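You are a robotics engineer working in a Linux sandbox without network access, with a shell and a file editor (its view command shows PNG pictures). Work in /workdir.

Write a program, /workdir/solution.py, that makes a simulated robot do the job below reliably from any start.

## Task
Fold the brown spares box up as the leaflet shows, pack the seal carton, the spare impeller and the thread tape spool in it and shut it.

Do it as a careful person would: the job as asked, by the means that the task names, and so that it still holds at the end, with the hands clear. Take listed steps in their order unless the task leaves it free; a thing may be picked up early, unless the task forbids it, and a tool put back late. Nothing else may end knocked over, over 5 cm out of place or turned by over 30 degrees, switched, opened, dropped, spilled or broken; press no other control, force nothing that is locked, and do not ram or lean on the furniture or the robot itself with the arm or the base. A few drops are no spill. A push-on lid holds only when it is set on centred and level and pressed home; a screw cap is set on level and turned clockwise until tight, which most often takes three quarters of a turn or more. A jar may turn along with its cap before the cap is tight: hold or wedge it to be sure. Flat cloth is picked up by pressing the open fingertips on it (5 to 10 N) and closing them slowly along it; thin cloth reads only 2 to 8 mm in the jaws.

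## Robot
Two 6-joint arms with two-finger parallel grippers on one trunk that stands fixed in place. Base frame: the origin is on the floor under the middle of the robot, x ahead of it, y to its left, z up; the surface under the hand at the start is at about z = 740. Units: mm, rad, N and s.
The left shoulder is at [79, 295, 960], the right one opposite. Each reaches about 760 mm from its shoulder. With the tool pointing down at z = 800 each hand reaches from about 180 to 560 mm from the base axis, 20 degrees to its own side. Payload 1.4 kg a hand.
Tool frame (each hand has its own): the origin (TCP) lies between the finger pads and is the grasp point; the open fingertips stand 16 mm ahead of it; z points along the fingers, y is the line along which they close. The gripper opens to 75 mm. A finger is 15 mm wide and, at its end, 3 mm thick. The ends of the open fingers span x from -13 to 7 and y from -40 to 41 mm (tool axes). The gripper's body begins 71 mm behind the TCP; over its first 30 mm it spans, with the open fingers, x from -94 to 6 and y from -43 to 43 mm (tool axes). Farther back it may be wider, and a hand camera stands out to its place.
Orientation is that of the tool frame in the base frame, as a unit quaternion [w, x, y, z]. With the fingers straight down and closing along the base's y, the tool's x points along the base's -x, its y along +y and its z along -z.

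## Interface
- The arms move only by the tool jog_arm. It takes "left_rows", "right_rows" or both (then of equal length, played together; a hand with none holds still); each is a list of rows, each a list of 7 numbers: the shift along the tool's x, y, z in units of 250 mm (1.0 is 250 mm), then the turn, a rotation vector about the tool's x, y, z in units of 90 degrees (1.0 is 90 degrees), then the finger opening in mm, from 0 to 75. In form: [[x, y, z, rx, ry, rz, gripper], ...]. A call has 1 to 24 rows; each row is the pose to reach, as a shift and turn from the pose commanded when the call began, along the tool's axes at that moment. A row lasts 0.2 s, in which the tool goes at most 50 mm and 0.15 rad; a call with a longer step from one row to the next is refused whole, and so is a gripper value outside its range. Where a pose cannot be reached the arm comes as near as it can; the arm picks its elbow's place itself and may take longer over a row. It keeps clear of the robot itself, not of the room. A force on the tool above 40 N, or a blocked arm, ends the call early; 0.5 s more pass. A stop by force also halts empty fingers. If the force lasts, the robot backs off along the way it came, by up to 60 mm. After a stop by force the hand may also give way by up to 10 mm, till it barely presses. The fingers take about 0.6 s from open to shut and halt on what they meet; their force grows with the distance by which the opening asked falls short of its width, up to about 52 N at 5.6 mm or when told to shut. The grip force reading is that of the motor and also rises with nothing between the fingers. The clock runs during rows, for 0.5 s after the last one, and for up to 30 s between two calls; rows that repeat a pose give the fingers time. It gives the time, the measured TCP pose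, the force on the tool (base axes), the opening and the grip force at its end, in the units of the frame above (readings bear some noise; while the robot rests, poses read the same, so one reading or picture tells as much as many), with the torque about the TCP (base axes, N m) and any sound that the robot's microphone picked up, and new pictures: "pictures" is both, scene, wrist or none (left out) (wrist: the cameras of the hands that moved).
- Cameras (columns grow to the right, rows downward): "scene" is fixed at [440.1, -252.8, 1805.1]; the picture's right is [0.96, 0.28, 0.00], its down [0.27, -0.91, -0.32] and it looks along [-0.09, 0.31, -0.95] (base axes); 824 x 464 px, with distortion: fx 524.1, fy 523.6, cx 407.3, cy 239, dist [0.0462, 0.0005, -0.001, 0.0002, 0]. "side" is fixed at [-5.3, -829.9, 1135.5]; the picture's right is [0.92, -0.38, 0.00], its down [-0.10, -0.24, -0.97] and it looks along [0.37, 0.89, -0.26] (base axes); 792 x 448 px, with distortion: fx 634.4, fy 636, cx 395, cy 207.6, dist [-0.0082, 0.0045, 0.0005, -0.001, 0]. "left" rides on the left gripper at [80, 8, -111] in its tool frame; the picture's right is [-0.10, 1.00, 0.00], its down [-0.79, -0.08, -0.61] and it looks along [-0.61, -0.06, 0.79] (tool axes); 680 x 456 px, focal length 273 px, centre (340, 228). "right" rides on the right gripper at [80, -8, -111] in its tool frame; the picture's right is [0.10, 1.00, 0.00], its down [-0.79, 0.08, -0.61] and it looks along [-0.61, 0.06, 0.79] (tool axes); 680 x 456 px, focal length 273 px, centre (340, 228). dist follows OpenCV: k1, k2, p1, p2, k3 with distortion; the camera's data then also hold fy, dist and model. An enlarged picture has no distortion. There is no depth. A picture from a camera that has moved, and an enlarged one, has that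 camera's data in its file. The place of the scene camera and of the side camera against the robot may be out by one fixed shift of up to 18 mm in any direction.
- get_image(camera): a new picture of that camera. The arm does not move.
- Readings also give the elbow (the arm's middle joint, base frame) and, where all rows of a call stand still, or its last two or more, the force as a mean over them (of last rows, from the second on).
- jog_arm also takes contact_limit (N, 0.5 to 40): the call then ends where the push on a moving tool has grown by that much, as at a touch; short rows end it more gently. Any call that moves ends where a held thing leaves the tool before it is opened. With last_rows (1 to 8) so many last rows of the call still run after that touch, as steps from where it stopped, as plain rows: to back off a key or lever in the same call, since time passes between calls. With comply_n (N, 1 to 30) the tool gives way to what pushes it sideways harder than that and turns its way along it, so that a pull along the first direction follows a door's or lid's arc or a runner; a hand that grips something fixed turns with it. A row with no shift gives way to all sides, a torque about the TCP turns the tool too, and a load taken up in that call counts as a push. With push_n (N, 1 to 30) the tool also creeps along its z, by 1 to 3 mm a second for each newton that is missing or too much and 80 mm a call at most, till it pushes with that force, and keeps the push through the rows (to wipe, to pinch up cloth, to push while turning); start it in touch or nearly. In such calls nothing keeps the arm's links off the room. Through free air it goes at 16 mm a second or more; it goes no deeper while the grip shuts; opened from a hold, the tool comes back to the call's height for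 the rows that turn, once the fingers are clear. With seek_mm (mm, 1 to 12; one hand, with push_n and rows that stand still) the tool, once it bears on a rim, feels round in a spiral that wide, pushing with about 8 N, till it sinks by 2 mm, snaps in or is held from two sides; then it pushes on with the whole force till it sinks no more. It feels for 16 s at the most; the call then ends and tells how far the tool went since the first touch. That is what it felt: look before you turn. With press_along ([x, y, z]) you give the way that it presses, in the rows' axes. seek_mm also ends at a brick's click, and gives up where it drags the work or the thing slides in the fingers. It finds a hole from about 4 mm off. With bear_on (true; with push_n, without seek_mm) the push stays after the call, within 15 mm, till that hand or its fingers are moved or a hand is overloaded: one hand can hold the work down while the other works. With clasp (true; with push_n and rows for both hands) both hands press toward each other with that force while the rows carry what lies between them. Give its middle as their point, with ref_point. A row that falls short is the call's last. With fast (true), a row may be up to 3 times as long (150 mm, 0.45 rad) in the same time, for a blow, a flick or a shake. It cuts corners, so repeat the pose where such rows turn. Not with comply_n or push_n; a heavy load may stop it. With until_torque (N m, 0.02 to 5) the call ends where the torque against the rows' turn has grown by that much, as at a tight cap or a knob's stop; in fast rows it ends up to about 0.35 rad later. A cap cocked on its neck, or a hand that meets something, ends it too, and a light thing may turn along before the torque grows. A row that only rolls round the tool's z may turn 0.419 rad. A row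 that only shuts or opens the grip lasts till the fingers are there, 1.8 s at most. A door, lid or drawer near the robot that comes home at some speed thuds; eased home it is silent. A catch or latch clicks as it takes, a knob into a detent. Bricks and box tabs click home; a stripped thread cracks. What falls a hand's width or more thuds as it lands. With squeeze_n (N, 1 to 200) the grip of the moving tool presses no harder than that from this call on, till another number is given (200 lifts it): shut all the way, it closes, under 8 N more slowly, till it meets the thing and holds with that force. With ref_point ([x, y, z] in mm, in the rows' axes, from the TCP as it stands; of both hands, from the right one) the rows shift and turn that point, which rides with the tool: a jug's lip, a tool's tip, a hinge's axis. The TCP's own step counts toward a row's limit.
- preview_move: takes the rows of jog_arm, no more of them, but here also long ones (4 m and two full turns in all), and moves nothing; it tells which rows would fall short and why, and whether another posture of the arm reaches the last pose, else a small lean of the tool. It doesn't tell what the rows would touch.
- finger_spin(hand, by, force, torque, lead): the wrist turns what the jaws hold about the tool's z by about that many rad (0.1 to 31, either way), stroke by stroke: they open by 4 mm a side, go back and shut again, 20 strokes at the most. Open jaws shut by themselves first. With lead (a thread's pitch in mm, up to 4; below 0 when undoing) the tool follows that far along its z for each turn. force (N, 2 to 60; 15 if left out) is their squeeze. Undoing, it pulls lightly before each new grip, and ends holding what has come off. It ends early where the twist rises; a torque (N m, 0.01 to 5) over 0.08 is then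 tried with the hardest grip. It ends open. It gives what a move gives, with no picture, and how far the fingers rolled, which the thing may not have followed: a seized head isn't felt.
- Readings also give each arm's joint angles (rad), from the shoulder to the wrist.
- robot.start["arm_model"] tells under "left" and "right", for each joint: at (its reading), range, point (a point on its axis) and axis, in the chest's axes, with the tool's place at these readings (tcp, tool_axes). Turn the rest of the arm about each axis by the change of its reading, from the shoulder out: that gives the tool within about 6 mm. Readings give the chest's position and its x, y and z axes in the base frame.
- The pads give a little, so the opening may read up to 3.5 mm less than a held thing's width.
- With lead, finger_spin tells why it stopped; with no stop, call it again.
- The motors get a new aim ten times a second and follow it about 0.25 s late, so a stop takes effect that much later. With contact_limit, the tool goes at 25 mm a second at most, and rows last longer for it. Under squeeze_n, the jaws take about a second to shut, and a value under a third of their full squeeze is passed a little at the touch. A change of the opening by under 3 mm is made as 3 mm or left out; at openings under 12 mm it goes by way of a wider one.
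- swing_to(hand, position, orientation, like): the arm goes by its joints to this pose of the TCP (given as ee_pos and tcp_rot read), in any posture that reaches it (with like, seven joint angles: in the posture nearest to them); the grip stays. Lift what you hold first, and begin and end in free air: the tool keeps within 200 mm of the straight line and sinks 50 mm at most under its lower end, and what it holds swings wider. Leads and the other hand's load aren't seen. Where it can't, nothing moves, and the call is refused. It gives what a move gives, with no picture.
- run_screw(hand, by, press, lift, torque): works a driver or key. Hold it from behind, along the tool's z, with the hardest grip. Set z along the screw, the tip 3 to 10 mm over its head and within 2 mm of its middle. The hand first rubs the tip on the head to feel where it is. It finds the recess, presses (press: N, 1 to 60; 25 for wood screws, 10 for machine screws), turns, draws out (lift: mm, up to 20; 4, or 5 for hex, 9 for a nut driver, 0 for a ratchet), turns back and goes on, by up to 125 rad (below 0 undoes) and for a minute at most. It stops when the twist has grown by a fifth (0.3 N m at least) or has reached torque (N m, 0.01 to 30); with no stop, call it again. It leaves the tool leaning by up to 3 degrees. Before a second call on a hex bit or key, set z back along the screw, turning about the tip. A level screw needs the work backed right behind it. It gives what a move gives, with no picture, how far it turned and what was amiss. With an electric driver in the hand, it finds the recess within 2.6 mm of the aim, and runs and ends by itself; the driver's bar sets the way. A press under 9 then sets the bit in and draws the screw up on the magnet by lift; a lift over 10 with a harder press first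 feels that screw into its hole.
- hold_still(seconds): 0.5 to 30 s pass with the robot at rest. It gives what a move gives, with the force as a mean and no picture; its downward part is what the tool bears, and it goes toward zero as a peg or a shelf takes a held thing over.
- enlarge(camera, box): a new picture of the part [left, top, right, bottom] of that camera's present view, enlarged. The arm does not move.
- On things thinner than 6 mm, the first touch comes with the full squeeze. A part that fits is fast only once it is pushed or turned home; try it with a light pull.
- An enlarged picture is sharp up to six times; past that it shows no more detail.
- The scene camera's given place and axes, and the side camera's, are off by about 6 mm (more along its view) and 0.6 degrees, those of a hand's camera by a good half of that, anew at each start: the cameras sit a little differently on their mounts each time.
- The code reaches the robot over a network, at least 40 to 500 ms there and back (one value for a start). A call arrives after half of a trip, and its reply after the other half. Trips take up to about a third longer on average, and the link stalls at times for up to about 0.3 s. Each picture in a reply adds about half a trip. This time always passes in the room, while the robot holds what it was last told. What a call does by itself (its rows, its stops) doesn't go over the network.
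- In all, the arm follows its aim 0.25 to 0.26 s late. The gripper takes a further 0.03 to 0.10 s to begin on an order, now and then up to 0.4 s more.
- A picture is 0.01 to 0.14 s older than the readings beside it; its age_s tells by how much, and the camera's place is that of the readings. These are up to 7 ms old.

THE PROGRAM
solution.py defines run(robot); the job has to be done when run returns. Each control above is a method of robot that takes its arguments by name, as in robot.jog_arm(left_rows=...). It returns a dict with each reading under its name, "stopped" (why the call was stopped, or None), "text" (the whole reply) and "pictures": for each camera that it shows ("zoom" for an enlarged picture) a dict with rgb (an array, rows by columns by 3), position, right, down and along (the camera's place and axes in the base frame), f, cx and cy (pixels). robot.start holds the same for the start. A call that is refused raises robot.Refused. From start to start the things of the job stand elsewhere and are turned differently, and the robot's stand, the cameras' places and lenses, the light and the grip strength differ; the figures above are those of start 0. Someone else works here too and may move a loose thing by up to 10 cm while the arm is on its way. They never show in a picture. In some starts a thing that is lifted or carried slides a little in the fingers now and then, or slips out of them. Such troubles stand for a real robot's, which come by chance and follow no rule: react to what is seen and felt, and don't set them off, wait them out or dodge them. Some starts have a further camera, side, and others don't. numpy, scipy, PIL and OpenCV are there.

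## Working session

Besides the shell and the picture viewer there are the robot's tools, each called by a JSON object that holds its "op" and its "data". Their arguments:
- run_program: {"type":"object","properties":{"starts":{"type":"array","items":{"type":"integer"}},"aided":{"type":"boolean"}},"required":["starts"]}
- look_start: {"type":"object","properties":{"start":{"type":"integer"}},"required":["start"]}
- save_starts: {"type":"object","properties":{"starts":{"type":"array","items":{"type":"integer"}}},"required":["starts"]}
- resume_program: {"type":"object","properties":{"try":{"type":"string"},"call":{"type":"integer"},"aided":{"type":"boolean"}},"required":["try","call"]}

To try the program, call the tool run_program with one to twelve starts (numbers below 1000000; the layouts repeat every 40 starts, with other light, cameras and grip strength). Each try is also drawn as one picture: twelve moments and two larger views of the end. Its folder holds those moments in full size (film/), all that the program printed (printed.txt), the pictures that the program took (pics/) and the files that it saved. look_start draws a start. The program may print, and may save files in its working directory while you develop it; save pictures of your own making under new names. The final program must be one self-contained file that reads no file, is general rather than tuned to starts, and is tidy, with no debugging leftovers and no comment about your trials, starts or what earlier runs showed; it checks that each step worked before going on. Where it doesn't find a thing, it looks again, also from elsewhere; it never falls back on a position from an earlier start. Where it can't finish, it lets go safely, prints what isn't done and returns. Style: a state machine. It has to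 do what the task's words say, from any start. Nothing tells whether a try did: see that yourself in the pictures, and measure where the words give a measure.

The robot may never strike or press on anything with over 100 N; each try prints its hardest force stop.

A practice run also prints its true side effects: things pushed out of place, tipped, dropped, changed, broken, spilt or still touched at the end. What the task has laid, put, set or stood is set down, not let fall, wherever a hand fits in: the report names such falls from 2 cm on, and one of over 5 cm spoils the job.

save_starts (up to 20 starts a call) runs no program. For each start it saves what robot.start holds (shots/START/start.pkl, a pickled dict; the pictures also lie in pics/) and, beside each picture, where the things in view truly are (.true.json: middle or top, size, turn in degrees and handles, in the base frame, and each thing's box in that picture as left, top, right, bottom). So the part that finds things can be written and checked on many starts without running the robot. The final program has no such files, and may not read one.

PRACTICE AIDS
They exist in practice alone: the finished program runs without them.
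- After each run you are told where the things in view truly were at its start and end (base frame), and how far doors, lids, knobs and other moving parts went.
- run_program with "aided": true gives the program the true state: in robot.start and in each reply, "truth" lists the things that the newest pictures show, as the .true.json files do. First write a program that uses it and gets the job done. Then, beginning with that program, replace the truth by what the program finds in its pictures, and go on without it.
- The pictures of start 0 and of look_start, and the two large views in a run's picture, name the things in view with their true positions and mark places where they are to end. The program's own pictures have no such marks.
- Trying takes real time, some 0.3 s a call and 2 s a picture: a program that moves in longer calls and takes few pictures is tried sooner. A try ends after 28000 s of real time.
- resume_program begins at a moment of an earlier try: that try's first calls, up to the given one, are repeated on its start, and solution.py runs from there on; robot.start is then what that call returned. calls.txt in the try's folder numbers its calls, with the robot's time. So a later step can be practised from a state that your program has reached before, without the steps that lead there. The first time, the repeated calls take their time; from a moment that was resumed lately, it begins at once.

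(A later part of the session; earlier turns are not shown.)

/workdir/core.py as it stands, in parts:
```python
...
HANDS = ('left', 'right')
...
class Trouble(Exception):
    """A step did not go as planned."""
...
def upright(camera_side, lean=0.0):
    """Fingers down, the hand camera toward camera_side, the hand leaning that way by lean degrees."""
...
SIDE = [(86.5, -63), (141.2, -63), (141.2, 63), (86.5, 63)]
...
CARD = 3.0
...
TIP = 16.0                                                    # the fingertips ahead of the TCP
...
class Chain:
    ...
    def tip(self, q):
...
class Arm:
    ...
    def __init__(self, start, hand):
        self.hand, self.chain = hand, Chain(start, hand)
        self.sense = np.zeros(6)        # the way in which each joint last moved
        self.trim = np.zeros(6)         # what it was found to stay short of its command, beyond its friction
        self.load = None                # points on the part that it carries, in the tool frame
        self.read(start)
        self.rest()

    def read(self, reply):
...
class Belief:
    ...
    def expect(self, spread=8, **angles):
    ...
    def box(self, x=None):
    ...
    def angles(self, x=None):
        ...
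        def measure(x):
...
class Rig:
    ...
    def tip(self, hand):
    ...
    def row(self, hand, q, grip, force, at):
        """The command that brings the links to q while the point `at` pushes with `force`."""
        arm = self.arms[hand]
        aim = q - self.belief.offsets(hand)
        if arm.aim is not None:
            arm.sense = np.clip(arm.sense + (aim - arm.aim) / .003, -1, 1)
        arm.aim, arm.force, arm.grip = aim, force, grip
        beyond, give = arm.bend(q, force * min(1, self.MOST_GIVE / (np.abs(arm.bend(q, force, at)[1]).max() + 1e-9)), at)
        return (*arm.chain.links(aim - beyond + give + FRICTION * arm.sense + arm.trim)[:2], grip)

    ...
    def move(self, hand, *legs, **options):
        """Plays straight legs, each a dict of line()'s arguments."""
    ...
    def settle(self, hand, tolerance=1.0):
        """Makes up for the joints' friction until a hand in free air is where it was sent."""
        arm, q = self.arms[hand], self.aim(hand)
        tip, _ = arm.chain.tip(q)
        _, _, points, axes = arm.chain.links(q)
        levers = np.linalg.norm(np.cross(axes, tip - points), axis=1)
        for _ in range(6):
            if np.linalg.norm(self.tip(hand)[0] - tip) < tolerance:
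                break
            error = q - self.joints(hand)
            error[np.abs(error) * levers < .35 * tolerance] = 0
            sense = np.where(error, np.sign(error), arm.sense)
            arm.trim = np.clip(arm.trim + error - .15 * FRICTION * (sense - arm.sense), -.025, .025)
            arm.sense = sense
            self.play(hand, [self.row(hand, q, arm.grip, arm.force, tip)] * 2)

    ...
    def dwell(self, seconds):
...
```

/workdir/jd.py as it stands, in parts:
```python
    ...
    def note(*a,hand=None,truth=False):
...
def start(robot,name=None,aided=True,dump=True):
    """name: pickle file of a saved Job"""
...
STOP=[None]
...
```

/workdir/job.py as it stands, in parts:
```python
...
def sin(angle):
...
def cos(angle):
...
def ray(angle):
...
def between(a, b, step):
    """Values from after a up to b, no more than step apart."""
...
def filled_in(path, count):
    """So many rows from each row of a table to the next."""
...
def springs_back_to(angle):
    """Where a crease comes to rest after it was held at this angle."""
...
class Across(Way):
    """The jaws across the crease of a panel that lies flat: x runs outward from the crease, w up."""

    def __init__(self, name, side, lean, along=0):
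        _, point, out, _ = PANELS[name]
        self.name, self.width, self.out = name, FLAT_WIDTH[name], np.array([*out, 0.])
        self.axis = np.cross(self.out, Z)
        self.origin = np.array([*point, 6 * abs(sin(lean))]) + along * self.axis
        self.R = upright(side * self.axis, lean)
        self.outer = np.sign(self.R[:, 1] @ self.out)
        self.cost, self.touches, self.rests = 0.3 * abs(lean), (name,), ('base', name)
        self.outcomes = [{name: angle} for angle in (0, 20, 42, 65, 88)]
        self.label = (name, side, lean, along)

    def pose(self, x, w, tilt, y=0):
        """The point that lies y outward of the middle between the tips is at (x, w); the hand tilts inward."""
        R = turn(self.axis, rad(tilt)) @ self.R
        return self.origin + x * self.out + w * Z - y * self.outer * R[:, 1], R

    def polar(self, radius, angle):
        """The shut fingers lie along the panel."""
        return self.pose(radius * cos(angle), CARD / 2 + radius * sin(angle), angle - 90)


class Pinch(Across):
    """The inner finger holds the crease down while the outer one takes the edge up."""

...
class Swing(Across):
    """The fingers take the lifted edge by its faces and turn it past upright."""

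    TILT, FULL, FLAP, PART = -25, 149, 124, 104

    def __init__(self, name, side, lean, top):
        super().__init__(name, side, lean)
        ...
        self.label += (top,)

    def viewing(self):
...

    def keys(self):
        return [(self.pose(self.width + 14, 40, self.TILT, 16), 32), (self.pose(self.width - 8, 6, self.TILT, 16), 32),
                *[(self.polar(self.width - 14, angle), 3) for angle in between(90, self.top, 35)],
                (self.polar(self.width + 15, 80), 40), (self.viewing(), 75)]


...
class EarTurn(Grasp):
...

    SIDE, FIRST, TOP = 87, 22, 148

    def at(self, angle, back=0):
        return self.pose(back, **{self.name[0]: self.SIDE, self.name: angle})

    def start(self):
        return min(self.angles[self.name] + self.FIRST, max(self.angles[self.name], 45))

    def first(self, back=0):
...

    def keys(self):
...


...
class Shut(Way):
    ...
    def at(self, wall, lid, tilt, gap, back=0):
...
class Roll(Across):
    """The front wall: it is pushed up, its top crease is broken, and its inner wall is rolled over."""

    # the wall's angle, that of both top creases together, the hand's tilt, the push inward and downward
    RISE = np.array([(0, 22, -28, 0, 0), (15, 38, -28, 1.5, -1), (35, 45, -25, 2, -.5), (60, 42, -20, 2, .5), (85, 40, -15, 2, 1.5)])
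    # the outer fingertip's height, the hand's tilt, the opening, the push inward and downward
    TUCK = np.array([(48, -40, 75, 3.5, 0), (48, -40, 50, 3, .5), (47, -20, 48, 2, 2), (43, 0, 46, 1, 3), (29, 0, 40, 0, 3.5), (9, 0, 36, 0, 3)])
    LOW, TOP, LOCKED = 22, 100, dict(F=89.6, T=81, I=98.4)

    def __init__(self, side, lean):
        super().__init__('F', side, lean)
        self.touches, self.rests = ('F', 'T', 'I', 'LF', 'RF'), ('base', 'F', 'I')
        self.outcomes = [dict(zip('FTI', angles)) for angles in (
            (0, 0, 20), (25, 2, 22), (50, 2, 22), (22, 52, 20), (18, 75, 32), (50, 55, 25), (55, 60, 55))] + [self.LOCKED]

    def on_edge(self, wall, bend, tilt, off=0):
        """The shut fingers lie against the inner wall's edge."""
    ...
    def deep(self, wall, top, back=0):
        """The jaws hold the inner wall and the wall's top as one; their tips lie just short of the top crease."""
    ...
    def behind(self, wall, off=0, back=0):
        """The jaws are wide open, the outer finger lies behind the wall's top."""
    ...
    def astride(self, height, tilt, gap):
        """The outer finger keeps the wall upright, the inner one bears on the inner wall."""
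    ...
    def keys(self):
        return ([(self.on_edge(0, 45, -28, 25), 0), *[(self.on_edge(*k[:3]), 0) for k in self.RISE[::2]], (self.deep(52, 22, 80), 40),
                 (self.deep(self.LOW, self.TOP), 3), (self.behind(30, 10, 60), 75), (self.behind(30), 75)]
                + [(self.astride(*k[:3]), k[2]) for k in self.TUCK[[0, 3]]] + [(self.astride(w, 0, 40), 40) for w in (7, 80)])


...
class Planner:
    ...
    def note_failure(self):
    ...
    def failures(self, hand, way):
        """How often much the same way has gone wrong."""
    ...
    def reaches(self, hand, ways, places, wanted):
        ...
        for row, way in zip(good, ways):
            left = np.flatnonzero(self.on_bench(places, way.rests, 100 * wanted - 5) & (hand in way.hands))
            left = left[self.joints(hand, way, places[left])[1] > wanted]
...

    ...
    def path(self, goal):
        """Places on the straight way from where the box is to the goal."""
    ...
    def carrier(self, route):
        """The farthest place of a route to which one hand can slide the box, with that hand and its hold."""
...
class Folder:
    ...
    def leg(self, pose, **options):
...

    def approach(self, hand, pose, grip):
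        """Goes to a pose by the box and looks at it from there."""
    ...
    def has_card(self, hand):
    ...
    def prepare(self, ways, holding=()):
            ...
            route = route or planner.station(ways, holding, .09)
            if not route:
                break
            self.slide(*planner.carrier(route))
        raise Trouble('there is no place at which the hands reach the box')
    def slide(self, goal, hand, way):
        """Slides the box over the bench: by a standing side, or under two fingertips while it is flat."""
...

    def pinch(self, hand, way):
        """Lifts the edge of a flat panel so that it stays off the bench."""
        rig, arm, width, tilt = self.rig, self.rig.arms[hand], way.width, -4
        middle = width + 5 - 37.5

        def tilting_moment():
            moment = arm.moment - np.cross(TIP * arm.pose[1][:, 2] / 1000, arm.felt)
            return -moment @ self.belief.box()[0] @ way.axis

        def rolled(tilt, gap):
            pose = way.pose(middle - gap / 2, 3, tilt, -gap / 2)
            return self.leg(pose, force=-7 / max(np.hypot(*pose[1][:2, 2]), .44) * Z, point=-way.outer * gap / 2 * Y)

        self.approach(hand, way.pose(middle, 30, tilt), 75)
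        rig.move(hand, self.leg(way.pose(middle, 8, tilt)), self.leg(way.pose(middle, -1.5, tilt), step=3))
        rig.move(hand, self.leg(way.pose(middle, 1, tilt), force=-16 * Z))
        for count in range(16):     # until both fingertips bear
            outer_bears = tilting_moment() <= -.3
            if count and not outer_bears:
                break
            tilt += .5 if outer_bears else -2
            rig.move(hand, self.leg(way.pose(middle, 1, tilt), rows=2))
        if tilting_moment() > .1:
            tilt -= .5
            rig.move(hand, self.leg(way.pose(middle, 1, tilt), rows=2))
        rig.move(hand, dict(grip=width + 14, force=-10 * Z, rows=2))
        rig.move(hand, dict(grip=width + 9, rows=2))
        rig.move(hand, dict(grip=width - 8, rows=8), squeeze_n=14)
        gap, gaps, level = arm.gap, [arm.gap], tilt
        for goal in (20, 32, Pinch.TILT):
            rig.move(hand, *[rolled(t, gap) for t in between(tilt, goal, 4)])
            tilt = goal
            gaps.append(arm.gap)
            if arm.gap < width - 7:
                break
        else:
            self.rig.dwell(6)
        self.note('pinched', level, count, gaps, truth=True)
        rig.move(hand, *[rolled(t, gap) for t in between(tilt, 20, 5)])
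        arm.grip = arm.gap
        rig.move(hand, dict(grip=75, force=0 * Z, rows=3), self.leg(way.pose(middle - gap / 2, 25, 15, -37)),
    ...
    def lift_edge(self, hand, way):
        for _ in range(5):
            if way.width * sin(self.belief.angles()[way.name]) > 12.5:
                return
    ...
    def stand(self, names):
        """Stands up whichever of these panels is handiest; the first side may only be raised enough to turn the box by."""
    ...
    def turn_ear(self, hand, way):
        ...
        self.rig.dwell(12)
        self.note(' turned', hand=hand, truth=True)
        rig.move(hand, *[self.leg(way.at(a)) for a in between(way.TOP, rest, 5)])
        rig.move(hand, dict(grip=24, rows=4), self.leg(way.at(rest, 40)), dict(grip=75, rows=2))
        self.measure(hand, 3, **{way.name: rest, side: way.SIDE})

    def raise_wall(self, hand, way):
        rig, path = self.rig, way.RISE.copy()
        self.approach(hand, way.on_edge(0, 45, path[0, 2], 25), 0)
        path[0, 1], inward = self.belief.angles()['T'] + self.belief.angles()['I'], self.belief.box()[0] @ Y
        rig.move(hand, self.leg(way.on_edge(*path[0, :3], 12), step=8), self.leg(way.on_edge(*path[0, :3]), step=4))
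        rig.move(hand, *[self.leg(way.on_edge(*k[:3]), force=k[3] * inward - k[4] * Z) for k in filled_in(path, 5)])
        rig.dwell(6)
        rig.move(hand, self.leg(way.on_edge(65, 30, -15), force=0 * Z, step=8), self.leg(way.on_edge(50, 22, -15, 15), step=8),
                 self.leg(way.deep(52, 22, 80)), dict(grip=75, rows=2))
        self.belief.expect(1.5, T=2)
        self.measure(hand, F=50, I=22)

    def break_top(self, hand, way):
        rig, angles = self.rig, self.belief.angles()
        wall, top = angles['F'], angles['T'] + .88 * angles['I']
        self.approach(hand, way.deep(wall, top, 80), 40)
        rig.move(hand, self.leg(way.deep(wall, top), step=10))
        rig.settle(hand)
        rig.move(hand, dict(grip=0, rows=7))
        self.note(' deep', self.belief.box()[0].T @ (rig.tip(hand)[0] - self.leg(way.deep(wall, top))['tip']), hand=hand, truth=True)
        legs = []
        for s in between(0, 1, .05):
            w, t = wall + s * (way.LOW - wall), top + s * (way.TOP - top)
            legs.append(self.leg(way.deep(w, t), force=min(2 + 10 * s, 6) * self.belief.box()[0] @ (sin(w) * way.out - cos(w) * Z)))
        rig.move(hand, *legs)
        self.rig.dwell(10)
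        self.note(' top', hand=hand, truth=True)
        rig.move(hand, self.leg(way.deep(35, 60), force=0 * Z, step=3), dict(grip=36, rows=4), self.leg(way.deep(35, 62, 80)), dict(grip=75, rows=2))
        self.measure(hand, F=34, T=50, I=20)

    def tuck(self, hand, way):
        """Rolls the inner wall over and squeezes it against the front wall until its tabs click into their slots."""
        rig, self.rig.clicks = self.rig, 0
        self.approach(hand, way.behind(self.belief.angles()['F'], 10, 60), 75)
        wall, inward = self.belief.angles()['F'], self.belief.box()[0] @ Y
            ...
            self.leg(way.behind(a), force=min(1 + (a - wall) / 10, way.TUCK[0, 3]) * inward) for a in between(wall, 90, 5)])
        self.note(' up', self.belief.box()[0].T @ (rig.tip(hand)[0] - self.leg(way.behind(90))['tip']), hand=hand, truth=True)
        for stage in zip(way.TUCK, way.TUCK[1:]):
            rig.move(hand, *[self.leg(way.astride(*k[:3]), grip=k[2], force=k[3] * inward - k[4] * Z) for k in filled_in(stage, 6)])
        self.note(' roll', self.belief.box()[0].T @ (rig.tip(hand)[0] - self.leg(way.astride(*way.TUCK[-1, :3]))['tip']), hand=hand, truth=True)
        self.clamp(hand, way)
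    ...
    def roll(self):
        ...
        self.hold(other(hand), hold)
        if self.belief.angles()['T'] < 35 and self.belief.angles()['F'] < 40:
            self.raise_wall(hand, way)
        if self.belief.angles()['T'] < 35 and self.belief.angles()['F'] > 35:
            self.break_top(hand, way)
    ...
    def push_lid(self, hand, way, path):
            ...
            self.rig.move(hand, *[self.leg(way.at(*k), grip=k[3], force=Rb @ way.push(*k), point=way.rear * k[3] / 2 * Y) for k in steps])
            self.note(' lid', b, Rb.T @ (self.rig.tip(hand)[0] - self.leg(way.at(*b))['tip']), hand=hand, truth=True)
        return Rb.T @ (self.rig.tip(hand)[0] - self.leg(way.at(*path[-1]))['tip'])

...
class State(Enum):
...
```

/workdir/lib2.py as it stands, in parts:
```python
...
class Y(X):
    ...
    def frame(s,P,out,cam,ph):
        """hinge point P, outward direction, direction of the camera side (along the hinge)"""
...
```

```bash
cd /workdir && cp job.py job_12.py && cp core.py core_12.py && python - <<'E'
import re
s=open('job.py').read()
def rep(a,b,n=1):
    global s
    assert s.count(a)==n,(s.count(a),a)
    s=s.replace(a,b)
def repdef(name,new,indent='    '):
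    global s
    m=re.search(rf'^{indent}def {name}\(.*?(?=^{indent}def |^\S|\Z)',s,re.S|re.M)
    assert m and len(re.findall(rf'^{indent}def {name}\(',s,re.M))==1,name
    old=m.group(0); tail=old[len(old.rstrip('\n')):]
    s=s[:m.start()]+new.strip('\n')+tail+s[m.end():]
repdef('pinch','''
    def pinch(self, hand, way):
        """Lifts the edge of a flat panel so that it stays off the bench."""
        rig, arm, width, tilt = self.rig, self.rig.arms[hand], way.width, -4
        middle = width + 5 - 37.5

        def tilting_moment():
            moment = arm.moment - np.cross(TIP * arm.pose[1][:, 2] / 1000, arm.felt)
            return -moment @ self.belief.box()[0] @ way.axis

        def rolled(tilt):
            pose = way.pose(middle - gap / 2, 3, tilt, -gap / 2)
            return self.leg(pose, force=-7 / max(np.hypot(*pose[1][:2, 2]), .44) * Z, point=-way.outer * gap / 2 * Y)

        self.approach(hand, way.pose(middle, 30, tilt), 75)
        rig.move(hand, self.leg(way.pose(middle, 8, tilt)), self.leg(way.pose(middle, -1.5, tilt), step=3))
        rig.move(hand, self.leg(way.pose(middle, 1, tilt), force=-16 * Z))
        for count in range(16):     # until both fingertips bear
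            outer_bears = tilting_moment() <= -.3
            if count and not outer_bears:
                break
            tilt += .5 if outer_bears else -2
            rig.move(hand, self.leg(way.pose(middle, 1, tilt), rows=2))
        moments = [tilting_moment()]  # dev
        tilt -= .5 * (tilting_moment() > .1)
        rig.move(hand, self.leg(way.pose(middle, 1, tilt), grip=width + 14, rows=2), dict(grip=width + 9, rows=2))
        moments += [tilting_moment()]  # dev
        rig.move(hand, dict(grip=width - 10, rows=8), squeeze_n=9 * arm.eased)      # less than makes the inner finger slide
        moments += [tilting_moment()]  # dev
        gap, middle = arm.gap, (self.local(rig.tip(hand)[0]) - way.origin) @ way.out - 2
        gaps, level = [gap], tilt  # dev
        for goal in (20, 32, Pinch.TILT):
            if arm.gap < width - 8:
                break
            rig.move(hand, *map(rolled, between(tilt, goal, 4)))
            tilt = goal
            gaps.append(arm.gap)  # dev
        else:
            rig.dwell(6)
        self.note('pinched', way.name, level, count, round(arm.eased, 2), *moments, gaps, truth=True)
        if tilt > 20:
            rig.move(hand, *map(rolled, between(tilt, 20, 5)))
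        arm.grip = arm.gap
        rig.move(hand, dict(grip=75, force=0 * Z, rows=3), self.leg(way.pose(middle - gap / 2, 25, min(tilt, 15), -37)),
                 self.leg(way.pose(5, 45, 5, -37)), squeeze_n=200)
        likely = (18, 0) if tilt > 20 else (0, 18)
        self.measure(hand, 6, [{way.name: likely[1]}], **{way.name: likely[0]})
''')
repdef('swing','''
    def scoop(self, hand, way):
        """Gets the outer finger under a lifted edge and shuts the jaws; gives how far from the crease the tips are."""
        rig, tilt, angle = self.rig, way.SCOOP, self.belief.angles()[way.name]
        edge_x, edge_w = way.width * cos(angle), way.width * sin(angle)
        depth = min((edge_w - 5) / cos(tilt), 20)
        x, w, radius = edge_x + depth * sin(tilt), edge_w - depth * cos(tilt), way.width - depth

        def outer_tip(x, w, **options):
            return self.leg(way.pose(x, w, tilt, 16), **options)

        self.approach(hand, way.pose(x + 22, edge_w + 20, tilt, 16), 32)
        rig.move(hand, outer_tip(x + 10, w + 4, step=8), outer_tip(x + 6, w, step=4))
        rig.settle(hand, 1.5)
        rig.move(hand, outer_tip(x - 1, w, step=3))
        rig.settle(hand)
        rig.move(hand, dict(grip=4, rows=4), dict(), squeeze_n=10)
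        rig.move(hand, self.leg(way.polar(radius - 1, 90 + tilt), step=4), dict(grip=0), dict(rows=2), squeeze_n=200)
        return radius

    def swing(self, hand, way):
        """Takes a lifted panel by its faces and bends it so far that it stays nearly upright."""
        rig, radius = self.rig, self.scoop(hand, way)
        top = way.top if way.width - radius > 10 else 75       # a shallow hold only serves to raise the edge further
        angle, held = 90 + way.SCOOP, self.has_card(hand)
        if held:
            rig.move(hand, *[self.leg(way.polar(radius, a), force=-np.interp(a, [100, 130], [3, 6]) * Z)
                             for a in between(angle, top, 4)])
            rig.dwell(12 if top > 120 else 5)
            self.note(' held', way.width - radius, hand=hand, truth=True)
            angle = max(springs_back_to(top), angle)
            rig.move(hand, *[self.leg(way.polar(radius, a), force=0 * Z) for a in between(top, angle, 4)])
        rig.move(hand, dict(grip=24, rows=4), self.leg(way.polar(way.width + 15, angle)), self.leg(way.viewing(), grip=75))
        if held and way.name in 'LR' and top == way.FULL:      # the ears have rubbed on the walls beside them
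            self.belief.expect(4, **{way.name + ear: -11 for ear in 'FB'})
        self.measure(hand, 6, [{way.name: a} for a in (0, 20, 40, 62)], **{way.name: springs_back_to(top) if held else 20})
        return held and top == way.top
''')
rep('''    """The jaws across the crease of a panel that lies flat: x runs outward from the crease, w up."""
''','''    """The jaws across the crease of a panel that lies flat: x runs outward from the crease, w up."""

    SCOOP = -25     # the tilt with which the outer finger gets under a lifted edge
''')
rep('''        return self.pose(radius * cos(angle), CARD / 2 + radius * sin(angle), angle - 90)
''','''        return self.pose(radius * cos(angle), CARD / 2 + radius * sin(angle), angle - 90)

    def scoop_keys(self):
        return [(self.pose(self.width + 14, 40, self.SCOOP, 16), 32), (self.pose(self.width - 8, 6, self.SCOOP, 16), 32)]
''')
rep("    TILT, FULL, FLAP, PART = -25, 149, 124, 104","    FULL, FLAP, PART = 149, 124, 104")
rep('''        return [(self.pose(self.width + 14, 40, self.TILT, 16), 32), (self.pose(self.width - 8, 6, self.TILT, 16), 32),
                *[(self.polar(self.width - 14, angle), 3) for angle in between(90, self.top, 35)],''','''        return [*self.scoop_keys(), *[(self.polar(self.width - 14, angle), 3) for angle in between(90, self.top, 35)],''')
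rep("        for _ in range(5):\n            if way.width * sin","        for _ in range(6):\n            if way.width * sin")
rep('''    def approach(self, hand, pose, grip):''','''    def local(self, point):
        R, t = self.belief.box()
        return (point - t) @ R

    def miss(self, hand, pose):
        """How far the fingertips are from a pose, in the box frame."""
        return self.local(self.rig.tip(hand)[0]) - pose[0]

    def approach(self, hand, pose, grip):''')
# ears
rep('''    SIDE, FIRST, TOP = 87, 22, 148
''','''    SIDE, FIRST, TOP = 87, 22, 148

    def __init__(self, name, angles, flip, lean):
        super().__init__(name, angles, flip, lean)
        outward = np.sign(self.point[1]) * Y
        if self.R[:, 0] @ outward > 0:      # the fingers' slanted edges face the side and may not come down on it
            self.point, self.hands = self.point + 6 * outward, HANDS * bool(self.R[:, 2] @ outward < .01)
''')
rep('''        self.note(' turned', hand=hand, truth=True)
''','''        self.note(' turned', hand=hand, truth=True)
        blocked = np.linalg.norm(self.miss(hand, way.at(way.TOP))) > 6
''')
rep('''        self.measure(hand, 3, **{way.name: rest, side: way.SIDE})
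''','''        self.measure(hand, 3, **{way.name: rest - 15 * blocked, side: way.SIDE})
        if blocked:
            self.planner.note_failure()
''')
# front wall
rep('''    """The front wall: it is pushed up, its top crease is broken, and its inner wall is rolled over."""

    # the wall's angle, that of both top creases together, the hand's tilt, the push inward and downward
    RISE = np.array([(0, 22, -28, 0, 0), (15, 38, -28, 1.5, -1), (35, 45, -25, 2, -.5), (60, 42, -20, 2, .5), (85, 40, -15, 2, 1.5)])
''','''    """The front wall: it is raised by its inner wall, its top crease is broken, and its inner wall is rolled over."""

    # the wall's angle, that of both top creases together, the push along the wall
    RISE = np.array([(0, 65, 0), (15, 58, 5), (35, 45, 5), (60, 30, 4), (86, 15, 3)])
''')
rep("    LOW, TOP, LOCKED = 22, 100,","    RAISED, FLAT, LOW, TOP, LOCKED = 50, 10, 22, 100,")
rep('''        super().__init__('F', side, lean)
''','''        super().__init__('F', side, lean)
        self.inner = Across('I', side, lean)
''')
repdef('on_edge','''
    def by_inner_wall(self, wall, bend, radius):
        """The jaws hold the inner wall, their tips so far from its crease."""
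        return self.pose(*(55 * ray(wall) + 6.9 * ray(wall + min(bend / 2, 10)) + radius * ray(wall + bend) + [0, 1.5]), wall + bend - 90)
''')
rep('''        return ([(self.on_edge(0, 45, -28, 25), 0), *[(self.on_edge(*k[:3]), 0) for k in self.RISE[::2]], (self.deep(52, 22, 80), 40),
                 (self.deep(self.LOW, self.TOP), 3),''','''        return ([*self.inner.scoop_keys(), (self.by_inner_wall(*self.RISE[-1, :2], 38), 3), (self.deep(self.RAISED, self.FLAT, 80), 75),
                 (self.deep(self.LOW, self.TOP), 3),''')
repdef('raise_wall','''
    def raise_wall(self, hand, way):
        rig, Rb, radius = self.rig, self.belief.box()[0], self.scoop(hand, way.inner)
        if not self.has_card(hand):
            raise Trouble('the inner wall is not between the fingers')
        rig.move(hand, *[self.leg(way.by_inner_wall(wall, bend, radius), force=-push * Rb @ (cos(wall) * way.out + sin(wall) * Z))
                         for wall, bend, push in filled_in(way.RISE, 5)])
        rig.dwell(7)
        self.note(' risen', hand=hand, truth=True)
        rig.move(hand, *[self.leg(way.by_inner_wall(wall, 20, radius), force=0 * Z) for wall in between(85, way.RAISED, 6)])
        rig.move(hand, dict(grip=30, rows=4), self.leg(way.by_inner_wall(way.RAISED, 20, 72), step=12),
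                 self.leg(way.deep(way.RAISED, way.FLAT, 80), grip=75, rows=3))
        self.belief.expect(1.5, T=2)
        self.measure(hand, 5, F=way.RAISED, I=22)
''')
rep('''        rig, angles = self.rig, self.belief.angles()
        wall, top = angles['F'], angles['T'] + .88 * angles['I']
        self.approach(hand, way.deep(wall, top, 80), 40)
        rig.move(hand, self.leg(way.deep(wall, top), step=10))
        rig.settle(hand)
        rig.move(hand, dict(grip=0, rows=7))
        self.note(' deep', self.belief.box()[0].T @ (rig.tip(hand)[0] - self.leg(way.deep(wall, top))['tip']), hand=hand, truth=True)
''','''        """With the jaws nearly in line with the wall, their depth does not hang on how the creases stand."""
        rig, wall, top = self.rig, np.clip(self.belief.angles()['F'], 45, 58), way.FLAT
        self.approach(hand, way.deep(wall, top, 80), 75)
        rig.move(hand, self.leg(way.deep(wall, top), step=10))
        rig.settle(hand)
        rig.move(hand, dict(grip=0, rows=9))
        self.note(' deep', self.miss(hand, way.deep(wall, top)), hand=hand, truth=True)
''')
rep("self.belief.box()[0].T @ (rig.tip(hand)[0] - self.leg(way.behind(90))['tip'])","self.miss(hand, way.behind(90))")
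rep("self.belief.box()[0].T @ (rig.tip(hand)[0] - self.leg(way.astride(*way.TUCK[-1, :3]))['tip'])","self.miss(hand, way.astride(*way.TUCK[-1, :3]))")
rep("Rb.T @ (self.rig.tip(hand)[0] - self.leg(way.at(*b))['tip'])","self.miss(hand, way.at(*b))")
rep("Rb.T @ (self.rig.tip(hand)[0] - self.leg(way.at(*path[-1]))['tip'])","self.miss(hand, way.at(*path[-1]))")
rep("self.belief.angles()['T'] < 35 and self.belief.angles()['F'] < 40:","self.belief.angles()['T'] < 35 and self.belief.angles()['F'] < 12:")
rep("self.belief.angles()['T'] < 35 and self.belief.angles()['F'] > 35:","self.belief.angles()['T'] < 35 and self.belief.angles()['F'] > 12:")
# planner
rep("(hand in way.hands))","(hand in way.hands and self.failures(hand, way) < 2))")
rep('''            if not route:
                break
            self.slide(*planner.carrier(route))''','''            if route:
                self.slide(*planner.carrier(route))
            elif planner.failed:
                planner.failed = []
            else:
                break''')
open('job.py','w').write(s)
s=open('core.py').read()
rep('''        beyond, give = arm.bend(q, force * min(1, self.MOST_GIVE / (np.abs(arm.bend(q, force, at)[1]).max() + 1e-9)), at)
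''','''        arm.eased = min(1, self.MOST_GIVE / (np.abs(arm.bend(q, force, at)[1]).max() + 1e-9))
        beyond, give = arm.bend(q, force * arm.eased, at)
''')
rep('''        self.load = None                # points''','''        self.eased = 1                  # the share of the force asked for that its joints bear
        self.load = None                # points''')
open('core.py','w').write(s)
E
cat > ed.py <<'E'
import re
class Ed:
    def __init__(s,fn): s.fn=fn; s.s=open(fn).read()
    def rep(s,a,b,n=1):
        assert s.s.count(a)==n,(s.s.count(a),a); s.s=s.s.replace(a,b)
    def fun(s,name,new,indent='    ',k=None):
        ms=list(re.finditer(rf'^{indent}def {name}\(.*?(?=^{indent}def |^\S|\Z)',s.s,re.S|re.M))
        assert len(ms)==1 or k is not None,(name,len(ms)); m=ms[k or 0]
        old=m.group(0); s.s=s.s[:m.start()]+(new.strip('\n')+old[len(old.rstrip('\n')):] if new else '')+s.s[m.end():]
    def save(s): compile(s.s,s.fn,'exec'); open(s.fn,'w').write(s.s)
E
cat > solution.py <<'E'
import sys; sys.path.insert(0,'/workdir')
from jd import *
def run(robot):
    J,d=start(robot,'080_1_326'); J.GOES=2; STOP[0]=lambda J: J.state is State.WINGS
    J.run()
E
sed -n 55,60p runs/080_start1/log.txt | cut -c1-150; cat dry.py | head -50
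```

```text
== FRONT_EARS call 326 t=816 box (382,59,-7)
== FRONT_WALL call 326 t=816 box (382,59,-7)
plan right ('F', 1, 10, 0) ('lid', 150, 180, 0)
  (look043 right 0.00)
While rolling the front wall over the ears: the box does not look as expected.
== RECOVER call 341 t=862 box (382,58,-7)
"""python dry.py layout [v]: whole job with a fake robot (no vision, no physics)"""
import sys,pickle,json,runpy,os,io,contextlib,glob,time
from jd import *
class Fake:
    class Refused(Exception): pass
    def __init__(s,n):
        s.start=pickle.load(open(f'/workdir/shots/{n}/start.pkl','rb')); s.start['stopped']=None; s.T={}
        for fn in glob.glob(f'/workdir/shots/{n}/pics/*.true.json'): s.T.update({t['name']:t for t in json.load(open(fn))['things']})
        s.k={h:Chain(s.start,h) for h in HANDS}; s.q={h:s.k[h].q0.copy() for h in s.k}; s.cmd={h:s.k[h].links(s.q[h])[:2] for h in s.k}; s.g={h:75 for h in s.k}; s.n=0; s.least=8
    def rep(s):
        r=dict(s.start); s.n+=1; r['text']='heard: click, click'
        for h in s.k:
            p,R=s.k[h].links(s.q[h])[:2]; r[h+'_ee_pos']=p; r[h+'_tcp_rot']=np.roll(Rotation.from_matrix(R).as_quat(),1); r[h+'_joint angles']=np.insert(s.q[h],2,0); r[h+'_finger_gap']=s.g[h]
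        return r
    def jog_arm(s,**k):
        for h in s.k:
            p0,R0=s.cmd[h]; prev=np.zeros(7)
            for r in k.get(h+'_rows',[]):
                r=np.array(r)
                assert np.linalg.norm(r[:3]-prev[:3])*250<50 and np.linalg.norm(log_rot(exp_rot(r[3:6]*np.pi/2)@exp_rot(prev[3:6]*np.pi/2).T))<.15, ('step',h,r-prev)
                prev=r; s.cmd[h]=p,R=(p0+R0@r[:3]*250,R0@exp_rot(r[3:6]*np.pi/2)); q=s.k[h].solve(p+16*R[:,2],R,-.03)
                if q is None: raise Trouble(f'FAKE reach {h} {p}')
                s.q[h]=q; s.g[h]=max(r[6],s.least)
        return s.rep()
    def __getattr__(s,n): return lambda **k: s.rep()
def patch(F,n):
    Rig.glance=Rig.overview=lambda *a:None; Belief.explain=lambda *a:1; Folder.has_card=lambda *a:True; Rig.settle=lambda *a:None
    def survey(s):
        r=s.rig; b=F.T['brown spares box']; r.belief.x[Belief.BOX]=[*b['centre'][:2],rad(b['yaw'])]
        for h in HANDS: r.park(h)
        v=r.view(F.start['pictures']['scene'],'scene'); s.map_bench(v); e,L=pickle.load(open('/workdir/state/env.pkl','rb'))[n]; s.bench[:,0]=e,e+620
        for p in s.parts: t=F.T[p.name]; s.put_down(p,np.array([*t['centre'][:2],rad(t['yaw']-90)]))
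        for h in HANDS: list(islice(s.box_views(h),1)) or print('no viewpoint',h); r.park(h)
    Scout.survey=survey
    def spot(s,view):
        for p in s.parts:
            if p.spot is not None: p.place=np.zeros(3)
            if p.place is None and hasattr(p,'pulled'): s.put_down(p,p.pulled); del p.pulled
        return s.parts
    Scout.spot_parts=spot
    pick,rel,pull=getattr(Carrier,'_o',None) or (Carrier.pick,Carrier.release,Carrier.pull); Carrier._o=pick,rel,pull
    def p2(s,h,part,take): F.least=np.ptp(part.corners@heading(take.direction+90)); pick(s,h,part,take)
    def r2(s,*a): F.least=8; rel(s,*a)
    def u2(s,part): part.pulled=part.place+80*unit([*(60,-300)-part.place[:2],0]); pull(s,part)
    Carrier.pick,Carrier.release,Carrier.pull=p2,r2,u2
def one(n,verbose=False):
    F=Fake(n); patch(F,n); f=io.StringIO(); t=time.time(); log=[]
    J,d=start(F,aided=False); J.GOES=8
    def note(*a,**k):
        if a[0]=='plan': log.append(a[2][0].split()[-1][:4]+'.'+a[1][0])
```

{"op": "resume_program", "data": {"try": "080_start1", "call": 326, "aided": true}}

```text
start 1: the program ran to its end; ended at 1110 s after 148 calls; force stops 0; side effects: none; picture: runs/085_start1/film.png
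truly, at the start (base frame, mm): brown spares box middle [460.0, 70.0, 741.0], turned 3.0 degrees; seal carton middle [306.0, -259.0, 752.0], turned -40.0 degrees; brown spares box inside top [460.0, 72.0, 743.0], turned 3.0 degrees; spare impeller middle [434.0, -185.0, 751.0], turned -19.0 degrees; thread tape spool middle [574.0, -170.0, 749.0], turned -33.0 degrees; brown spares box left side middle [346.0, 65.0, 741.0], turned to -0.0 degrees (shut 90.0, open 0.0); brown spares box left front ear middle [350.0, -27.0, 741.0], turned to -0.0 degrees (shut 90.0, open 0.0); brown spares box left back ear middle [342.0, 158.0, 741.0], turned to 0.0 degrees (shut 90.0, open 0.0); brown spares box front wall middle [464.0, -24.0, 741.0], turned to -0.0 degrees (shut 90.0, open 0.0); brown spares box wall top middle [466.0, -55.0, 741.0], turned to -0.0 degrees (shut 90.0, open 0.0); brown spares box left lid wing middle [349.0, 252.0, 741.0], turned to 0.0 degrees (shut 90.0, open 0.0); brown spares box back wall middle [456.0, 165.0, 741.0], turned to -0.0 degrees (shut 90.0, open 0.0); brown spares box inner wall middle [467.0, -85.0, 741.0], turned to -0.0 degrees (shut 90.0, open 0.0); brown spares box lid middle [452.0, 254.0, 741.0], turned to -0.0 degrees (shut 90.0, open 0.0); brown spares box right side middle [574.0, 76.0, 741.0], turned to -0.0 degrees (shut 90.0, open 0.0); brown spares box right front ear middle [578.0, -17.0, 741.0], turned to -0.0 degrees (shut 90.0, open 0.0)
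truly, at the end (base frame, mm): brown spares box middle [374.0, 64.0, 742.0], turned -6.0 degrees; seal carton middle [306.0, -259.0, 752.0], turned -40.0 degrees; brown spares box inside top [374.0, 66.0, 743.0], turned -6.0 degrees; spare impeller middle [434.0, -185.0, 751.0], turned -19.0 degrees; thread tape spool middle [574.0, -170.0, 749.0], turned -33.0 degrees; brown spares box left lid wing middle [291.0, 259.0, 742.0], turned to 0.2 degrees (shut 90.0, open 0.0); brown spares box lid flap middle [401.0, 330.0, 742.0], turned to 0.0 degrees (shut 90.0, open 0.0); brown spares box lid middle [392.0, 246.0, 741.0], turned to 0.0 degrees (shut 90.0, open 0.0); brown spares box left back ear middle [322.0, 134.0, 770.0], turned to 87.4 degrees (shut 90.0, open 0.0); brown spares box back wall middle [384.0, 158.0, 742.0], turned to -0.0 degrees (shut 90.0, open 0.0); brown spares box right lid wing middle [495.0, 239.0, 742.0], turned to 0.2 degrees (shut 90.0, open 0.0); brown spares box left side middle [287.0, 72.0, 769.0], turned to 87.1 degrees (shut 90.0, open 0.0); brown spares box right back ear middle [438.0, 124.0, 770.0], turned to 83.5 degrees (shut 90.0, open 0.0)
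truly, parts that move: brown spares box left side turns from 90 (shut) to 0 (open) degrees: -0 at the start, -0 to 145.2 on the way, 87.1 at the end; brown spares box left front ear turns from 90 (shut) to 0 (open) degrees: -0 at the start, -20.2 to 147.1 on the way, 87.8 at the end; brown spares box left back ear turns from 90 (shut) to 0 (open) degrees: 0 at the start, -20.5 to 147.7 on the way, 87.4 at the end; brown spares box front wall turns from 90 (shut) to 0 (open) degrees: -0 at the start, -0.7 to 90.5 on the way, 52 at the end; brown spares box wall top turns from 90 (shut) to 0 (open) degrees: -0 at the start, -0.5 to 74 on the way, 29.3 at the end; brown spares box left lid wing turns from 90 (shut) to 0 (open) degrees: 0 at the start, 0 to 0.2 on the way, 0.2 at the end; brown spares box back wall turns from 90 (shut) to 0 (open) degrees: -0 at the start, -1 to 6.1 on the way, -0 at the end; brown spares box inner wall turns from 90 (shut) to 0 (open) degrees: -0 at the start, -0 to 120.8 on the way, 71.2 at the end
-0.0, 'F': 32.6, 'T': 0.7, 'I': 29.5} [375, 64] -5.0
 deep [ 2.5 -0.4 -1. ] {'F': 42.9, 'I': 14.7} [375, 64] -5.0 [   2.5 -106.3   41.3] F[-0.1 -0.4 -1.2] g2.9/31.2 hold 12.7
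 top {'F': 24.3, 'T': 74.0, 'I': 26.6} [375, 64] -5.0 [   0.8 -115.4   26.9] F[ 0.  -0.4  5.1] g3.5/35.3 hold 12.5
 seen {'F': '31+-1.3', 'T': '46+-5.2', 'I': '21+-4.6'} fit 0.99 {'F': 31.1, 'T': 42.0, 'I': 24.7} [375, 64] -5.0
  settle [-1.6 -0.8 -0.9] -> [-1.6 -0.8 -0.9] 0 calls; trim [0. 0. 0. 0. 0. 0.]
 up [ 0.8 -5.2 -2.4] {'B': 6.0, 'F': 70.3} [375, 64] -5.0 tilt 6 748.0 [  0.8 -44.4  70.8] F[ 0.2 -4.   0.5] g75.0/0.6 hold 11.7
 roll [ 0.9 -3.7 20.1] {'L': 90.7, 'LF': 88.9, 'B': -0.0, 'F': 74.6, 'T': 11.3, 'I': 109.1, 'R': 90.6, 'RF': 88.9} [374, 65] -6.0 [  0.9 -54.7  30.1] F[-0.2  0.4 14.8] g51.3/50.7 hold 12.0
 clamp {'F': 72.9} [374, 65] -6.0 [  0.7 -57.   29.5] F[0.  0.8 8.5] g51.3/50.7 hold 12.0
 drag 12 -32.0 {'F': 75.8, 'T': 19.1, 'I': 102.8} [374, 64] -6.0 [ -0.7 -50.5   8.8] F[-2.   2.8 16.2] g48.8/8.8 hold 12.3
 drag 18 -32.0 {'F': 76.8, 'T': 9.0, 'I': 112.5, 'R': 91.6} [375, 64] -6.0 [ -0.4 -49.4   9.2] F[ 0.4  3.2 17.6] g47.3/16.9 hold 12.6
  (look006 right 0.00)
 seen {'F': '38+-1.4', 'T': '55+-5.3', 'I': '33+-4.8'} fit 0.93 {'LF': 87.7, 'F': 43.2, 'T': 18.2, 'I': 66.9, 'RF': 88.0} [375, 64] -5.0
== FRONT_WALL call 411 t=987 box (379,58,-7)
plan right ('F', 1, 10, 0) ('lid', 150, 180, 0)
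 up [1.1 1.5 2.7] {'LF': 90.1, 'B': 2.9, 'F': 90.4, 'RF': 90.1} [375, 64] -5.0 tilt 3 745.0 [  1.1 -37.7  75.8] F[-2.1 -5.   1.7] g75.0/0.1 hold 11.4
 roll [ 1.  -0.3 -1.9] {'L': 87.5, 'B': -0.0, 'F': 88.1, 'T': 44.2, 'I': 104.4, 'R': 88.7} [375, 64] -5.0 [  1.  -51.3   8.1] F[-0.2  1.1  1.3] g35.4/0.5 hold 12.8
  # 436 stopped in row 12 (right hand): the held thing left the tool; the commanded pose is now the measured one
 clamp {'B': 1.0, 'F': 90.4, 'T': 56.8, 'I': 120.2} [375, 64] -5.0 tilt 1 743.0 [  0.1 -62.6   6.1] F[ 0.9  1.5 -1.1] g11.2/2.7 hold 11.5
 drag 12 -32.0 {'B': -0.0, 'T': 60.5, 'I': 119.1} [375, 64] -6.0 [  2.9 -60.9  12.3] F[-0.2  1.2 19.3] g8.6/25.7 hold 12.4
 drag 18 -32.0 {'T': 61.8, 'I': 117.8} [374, 64] -6.0 [  2.2 -61.   13.5] F[ 0.   0.7 19.4] g8.8/14.7 hold 11.0
  (look009 right 0.00)
 seen {'F': '51+-1.5', 'T': '63+-5.3', 'I': '37+-5.6'} fit 0.98 {'LF': 87.8, 'F': 52.0, 'T': 29.3, 'I': 71.2, 'RF': 88.0} [374, 64] -6.0
Not done: rolling the front wall over the ears; folding the wings and the flap; raising the back wall; packing the parts; shutting the lid
```

```bash
cd /workdir && head -c 1200 runs/085_start1/printed.txt; ls runs/085_start1/*.pkl | tr '\n' ' '; ls runs/085_start1/pics | tr '\n' ' '
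```

```text
== FRONT_WALL call 326 t=816 box (382,59,-7)
plan right ('F', 1, 10, 0) ('lid', 150, 180, 0)
  # 340 stopped in row 5 (right hand): the held thing left the tool; the commanded pose is now the measured one
  # 343 stopped in row 5 (right hand): the held thing left the tool; the commanded pose is now the measured one
 risen {'B': 6.0, 'F': 60.8, 'T': 4.0, 'I': 35.9} [375, 64] -5.0 tilt 6 748.0 [ -1.4 -81.7  93.1] F[-0.8 -3.5  0.6] g2.2/52.1 hold 12.5
 seen {'F': '35+-1.3', 'I': '24+-2.5'} fit 1.00 {'B': -0.0, 'F': 32.6, 'T': 0.7, 'I': 29.5} [375, 64] -5.0
 deep [ 2.5 -0.4 -1. ] {'F': 42.9, 'I': 14.7} [375, 64] -5.0 [   2.5 -106.3   41.3] F[-0.1 -0.4 -1.2] g2.9/31.2 hold 12.7
 top {'F': 24.3, 'T': 74.0, 'I': 26.6} [375, 64] -5.0 [   0.8 -115.4   26.9] F[ 0.  -0.4  5.1] g3.5/35.3 hold 12.5
 seen {'F': '31+-1.3', 'T': '46+-5.2', 'I': '21+-4.6'} fit 0.99 {'F': 31.1, 'T': 42.0, 'I': 24.7} [375, 64] -5.0
  settle [-1.6 -0.8 -0.9] -> [-1.6 -0.8 -0.9] 0 calls; trim [0. 0. 0. 0. 0. 0.]
 up [ 0.8 -5.2 -2.4] {'B': 6.0, 'F': 70.3} [375, 64] -5.0 tilt 6 748.0 [  0.8 -44.4  70.8] F[ 0.2 -4.   0.5] g75.0/0.6 hold 11.7
 roll [ 0.9 -3.7 20.1] {'L': 90.7, 'LF': 88.9, 'B': -0.0, 'F': 74.6, 'T': 11.3, 'runs/085_start1/look006X.pkl runs/085_start1/look009X.pkl runs/085_start1/s326.pkl runs/085_start1/s411.pkl 369_scene.json 369_scene.png 374_left.json 374_left.png 378_right.json 378_right.png 391_scene.json 391_scene.png 392_side.json 392_side.png 395_right.json 395_right.png 396_scene.json 396_scene.png 397_side.json 397_side.png 400_right.json 400_right.png 404_scene.json 404_scene.png 405_side.json 405_side.png 408_scene.json 408_scene.png 409_side.json 409_side.png 411_right.json 411_right.png 412_scene.json 412_scene.png 413_side.json 413_side.png 415_right.json 415_right.png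 418_scene.json 418_scene.png 419_side.json 419_side.png 425_scene.json 425_scene.png 426_side.json 426_side.png 428_scene.json 428_scene.png 429_side.json 429_side.png 437_scene.json 437_scene.png 438_side.json 438_side.png 447_scene.json 447_scene.png 448_side.json 448_side.png 451_right.json 451_right.png 452_scene.json 452_scene.png 453_side.json 453_side.png 455_scene.json 455_scene.png 461_left.json 461_left.png 466_right.json 466_right.png 470_scene.json 470_scene.png 471_side.json 471_side.png 477_scene.json 477_scene.png 478_side.json 478_side.png 482_scene.json 482_scene.png 483_side.json 483_side.png 491_scene.json 491_scene.png 492_side.json 492_side.png 501_scene.json 501_scene.png 502_side.json 502_side.png 505_right.json 505_right.png 506_scene.json 506_scene.png 507_side.json 507_side.png 
```

```bash
cd /workdir
python - <<'E'
from ed import Ed
e=Ed('job.py')
e.rep('''    # the wall's angle, that of both top creases together, the push along the wall
    RISE = np.array([(0, 65, 0), (15, 58, 5), (35, 45, 5), (60, 30, 4), (86, 15, 3)])''','''    # the wall's angle, that of both top creases together, the push inward and downward
    RISE = np.array([(0, 65, 0, 0), (15, 58, 5, 1), (35, 45, 5, 2.5), (60, 30, 4, 3), (86, 15, 2.5, 4)])''')
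e.rep('''    def approach(self, hand, pose, grip):''','''    def insist(self, hand, pose, direction):
        """Pushes harder along a direction of the box frame while a crease holds the fingertips back; gives by how much."""
        force, extra = self.rig.arms[hand].force, 0
        for _ in range(4):
            short = -self.miss(hand, pose) @ direction
            if short < 1.5 or extra > 3.5:
                break
            extra = min(extra + .3 + .2 * short, 4)
            self.rig.move(hand, dict(force=force + extra * self.belief.box()[0] @ direction, rows=2), dict())
        return extra

    def approach(self, hand, pose, grip):''')
e.fun('raise_wall','''
    def raise_wall(self, hand, way):
        rig, radius, inward = self.rig, self.scoop(hand, way.inner), self.belief.box()[0] @ Y
        if not self.has_card(hand):
            raise Trouble('the inner wall is not between the fingers')
        rig.move(hand, *[self.leg(way.by_inner_wall(*k[:2], radius), force=k[2] * inward - k[3] * Z) for k in filled_in(way.RISE, 5)])
        self.note(' rise', hand=hand, truth=True)
        extra = self.insist(hand, way.by_inner_wall(*way.RISE[-1, :2], radius), Y)
        rig.dwell(7)
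        self.note(' risen', extra, hand=hand, truth=True)
        rig.move(hand, dict(force=0 * Z, rows=3), *[self.leg(way.by_inner_wall(wall, 20, radius)) for wall in between(85, way.RAISED, 6)])
        rig.move(hand, dict(grip=30, rows=4), self.leg(way.by_inner_wall(way.RAISED, 20, 72), step=12),
                 self.leg(way.deep(way.RAISED, way.FLAT, 80), grip=75, rows=3))
        self.belief.expect(1.5, T=2)
        self.measure(hand, 5, F=way.RAISED, I=26)
''')
e.fun('break_top','''
    def break_top(self, hand, way):
        """With the jaws nearly in line with the wall, their depth does not hang on how the creases stand."""
        rig, wall, Rb = self.rig, np.clip(self.belief.angles()['F'], 45, 58), self.belief.box()[0]
        self.approach(hand, way.deep(wall, way.FLAT, 80), 75)
        rig.move(hand, self.leg(way.deep(wall, way.FLAT), step=10))
        rig.settle(hand)
        rig.move(hand, dict(grip=4, rows=8), dict(rows=2), dict(grip=0), dict(rows=2))
        self.note(' deep', self.miss(hand, way.deep(wall, way.FLAT)), hand=hand, truth=True)

        def legs(*path):
            return [self.leg(way.deep(w, t), force=push * Rb @ (sin(w) * way.out - cos(w) * Z)) for w, t, push in filled_in(path, 10)]

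        rig.move(hand, *legs((wall, way.FLAT, 2), ((wall + way.LOW) / 2, 55, 6), (way.LOW, way.TOP, 6)))
        rig.dwell(10)
        self.note(' top', hand=hand, truth=True)
        rig.move(hand, *legs((way.LOW, way.TOP, 6), (72, 55, -2)))
        rig.dwell(3)
        self.note(' again', hand=hand, truth=True)
        rig.move(hand, *legs((72, 55, -2), (45, 58, 0)), dict(grip=36, rows=4), self.leg(way.deep(45, 62, 80)), dict(grip=75, rows=2))
        self.measure(hand, F=42, T=50, I=22)
''')
e.rep('''        self.note(' up', self.miss(hand, way.behind(90)), hand=hand, truth=True)
''','''        stiff = 1 + self.insist(hand, way.behind(90), Y) / way.TUCK[0, 3]
        self.note(' up', stiff, self.miss(hand, way.behind(90)), hand=hand, truth=True)
''')
e.rep("grip=k[2], force=k[3] * inward - k[4] * Z) for k in filled_in(stage, 6)])","grip=k[2], force=stiff * (k[3] * inward - k[4] * Z)) for k in filled_in(stage, 6)])")
e.save()
E
```

```text
(no output)
```

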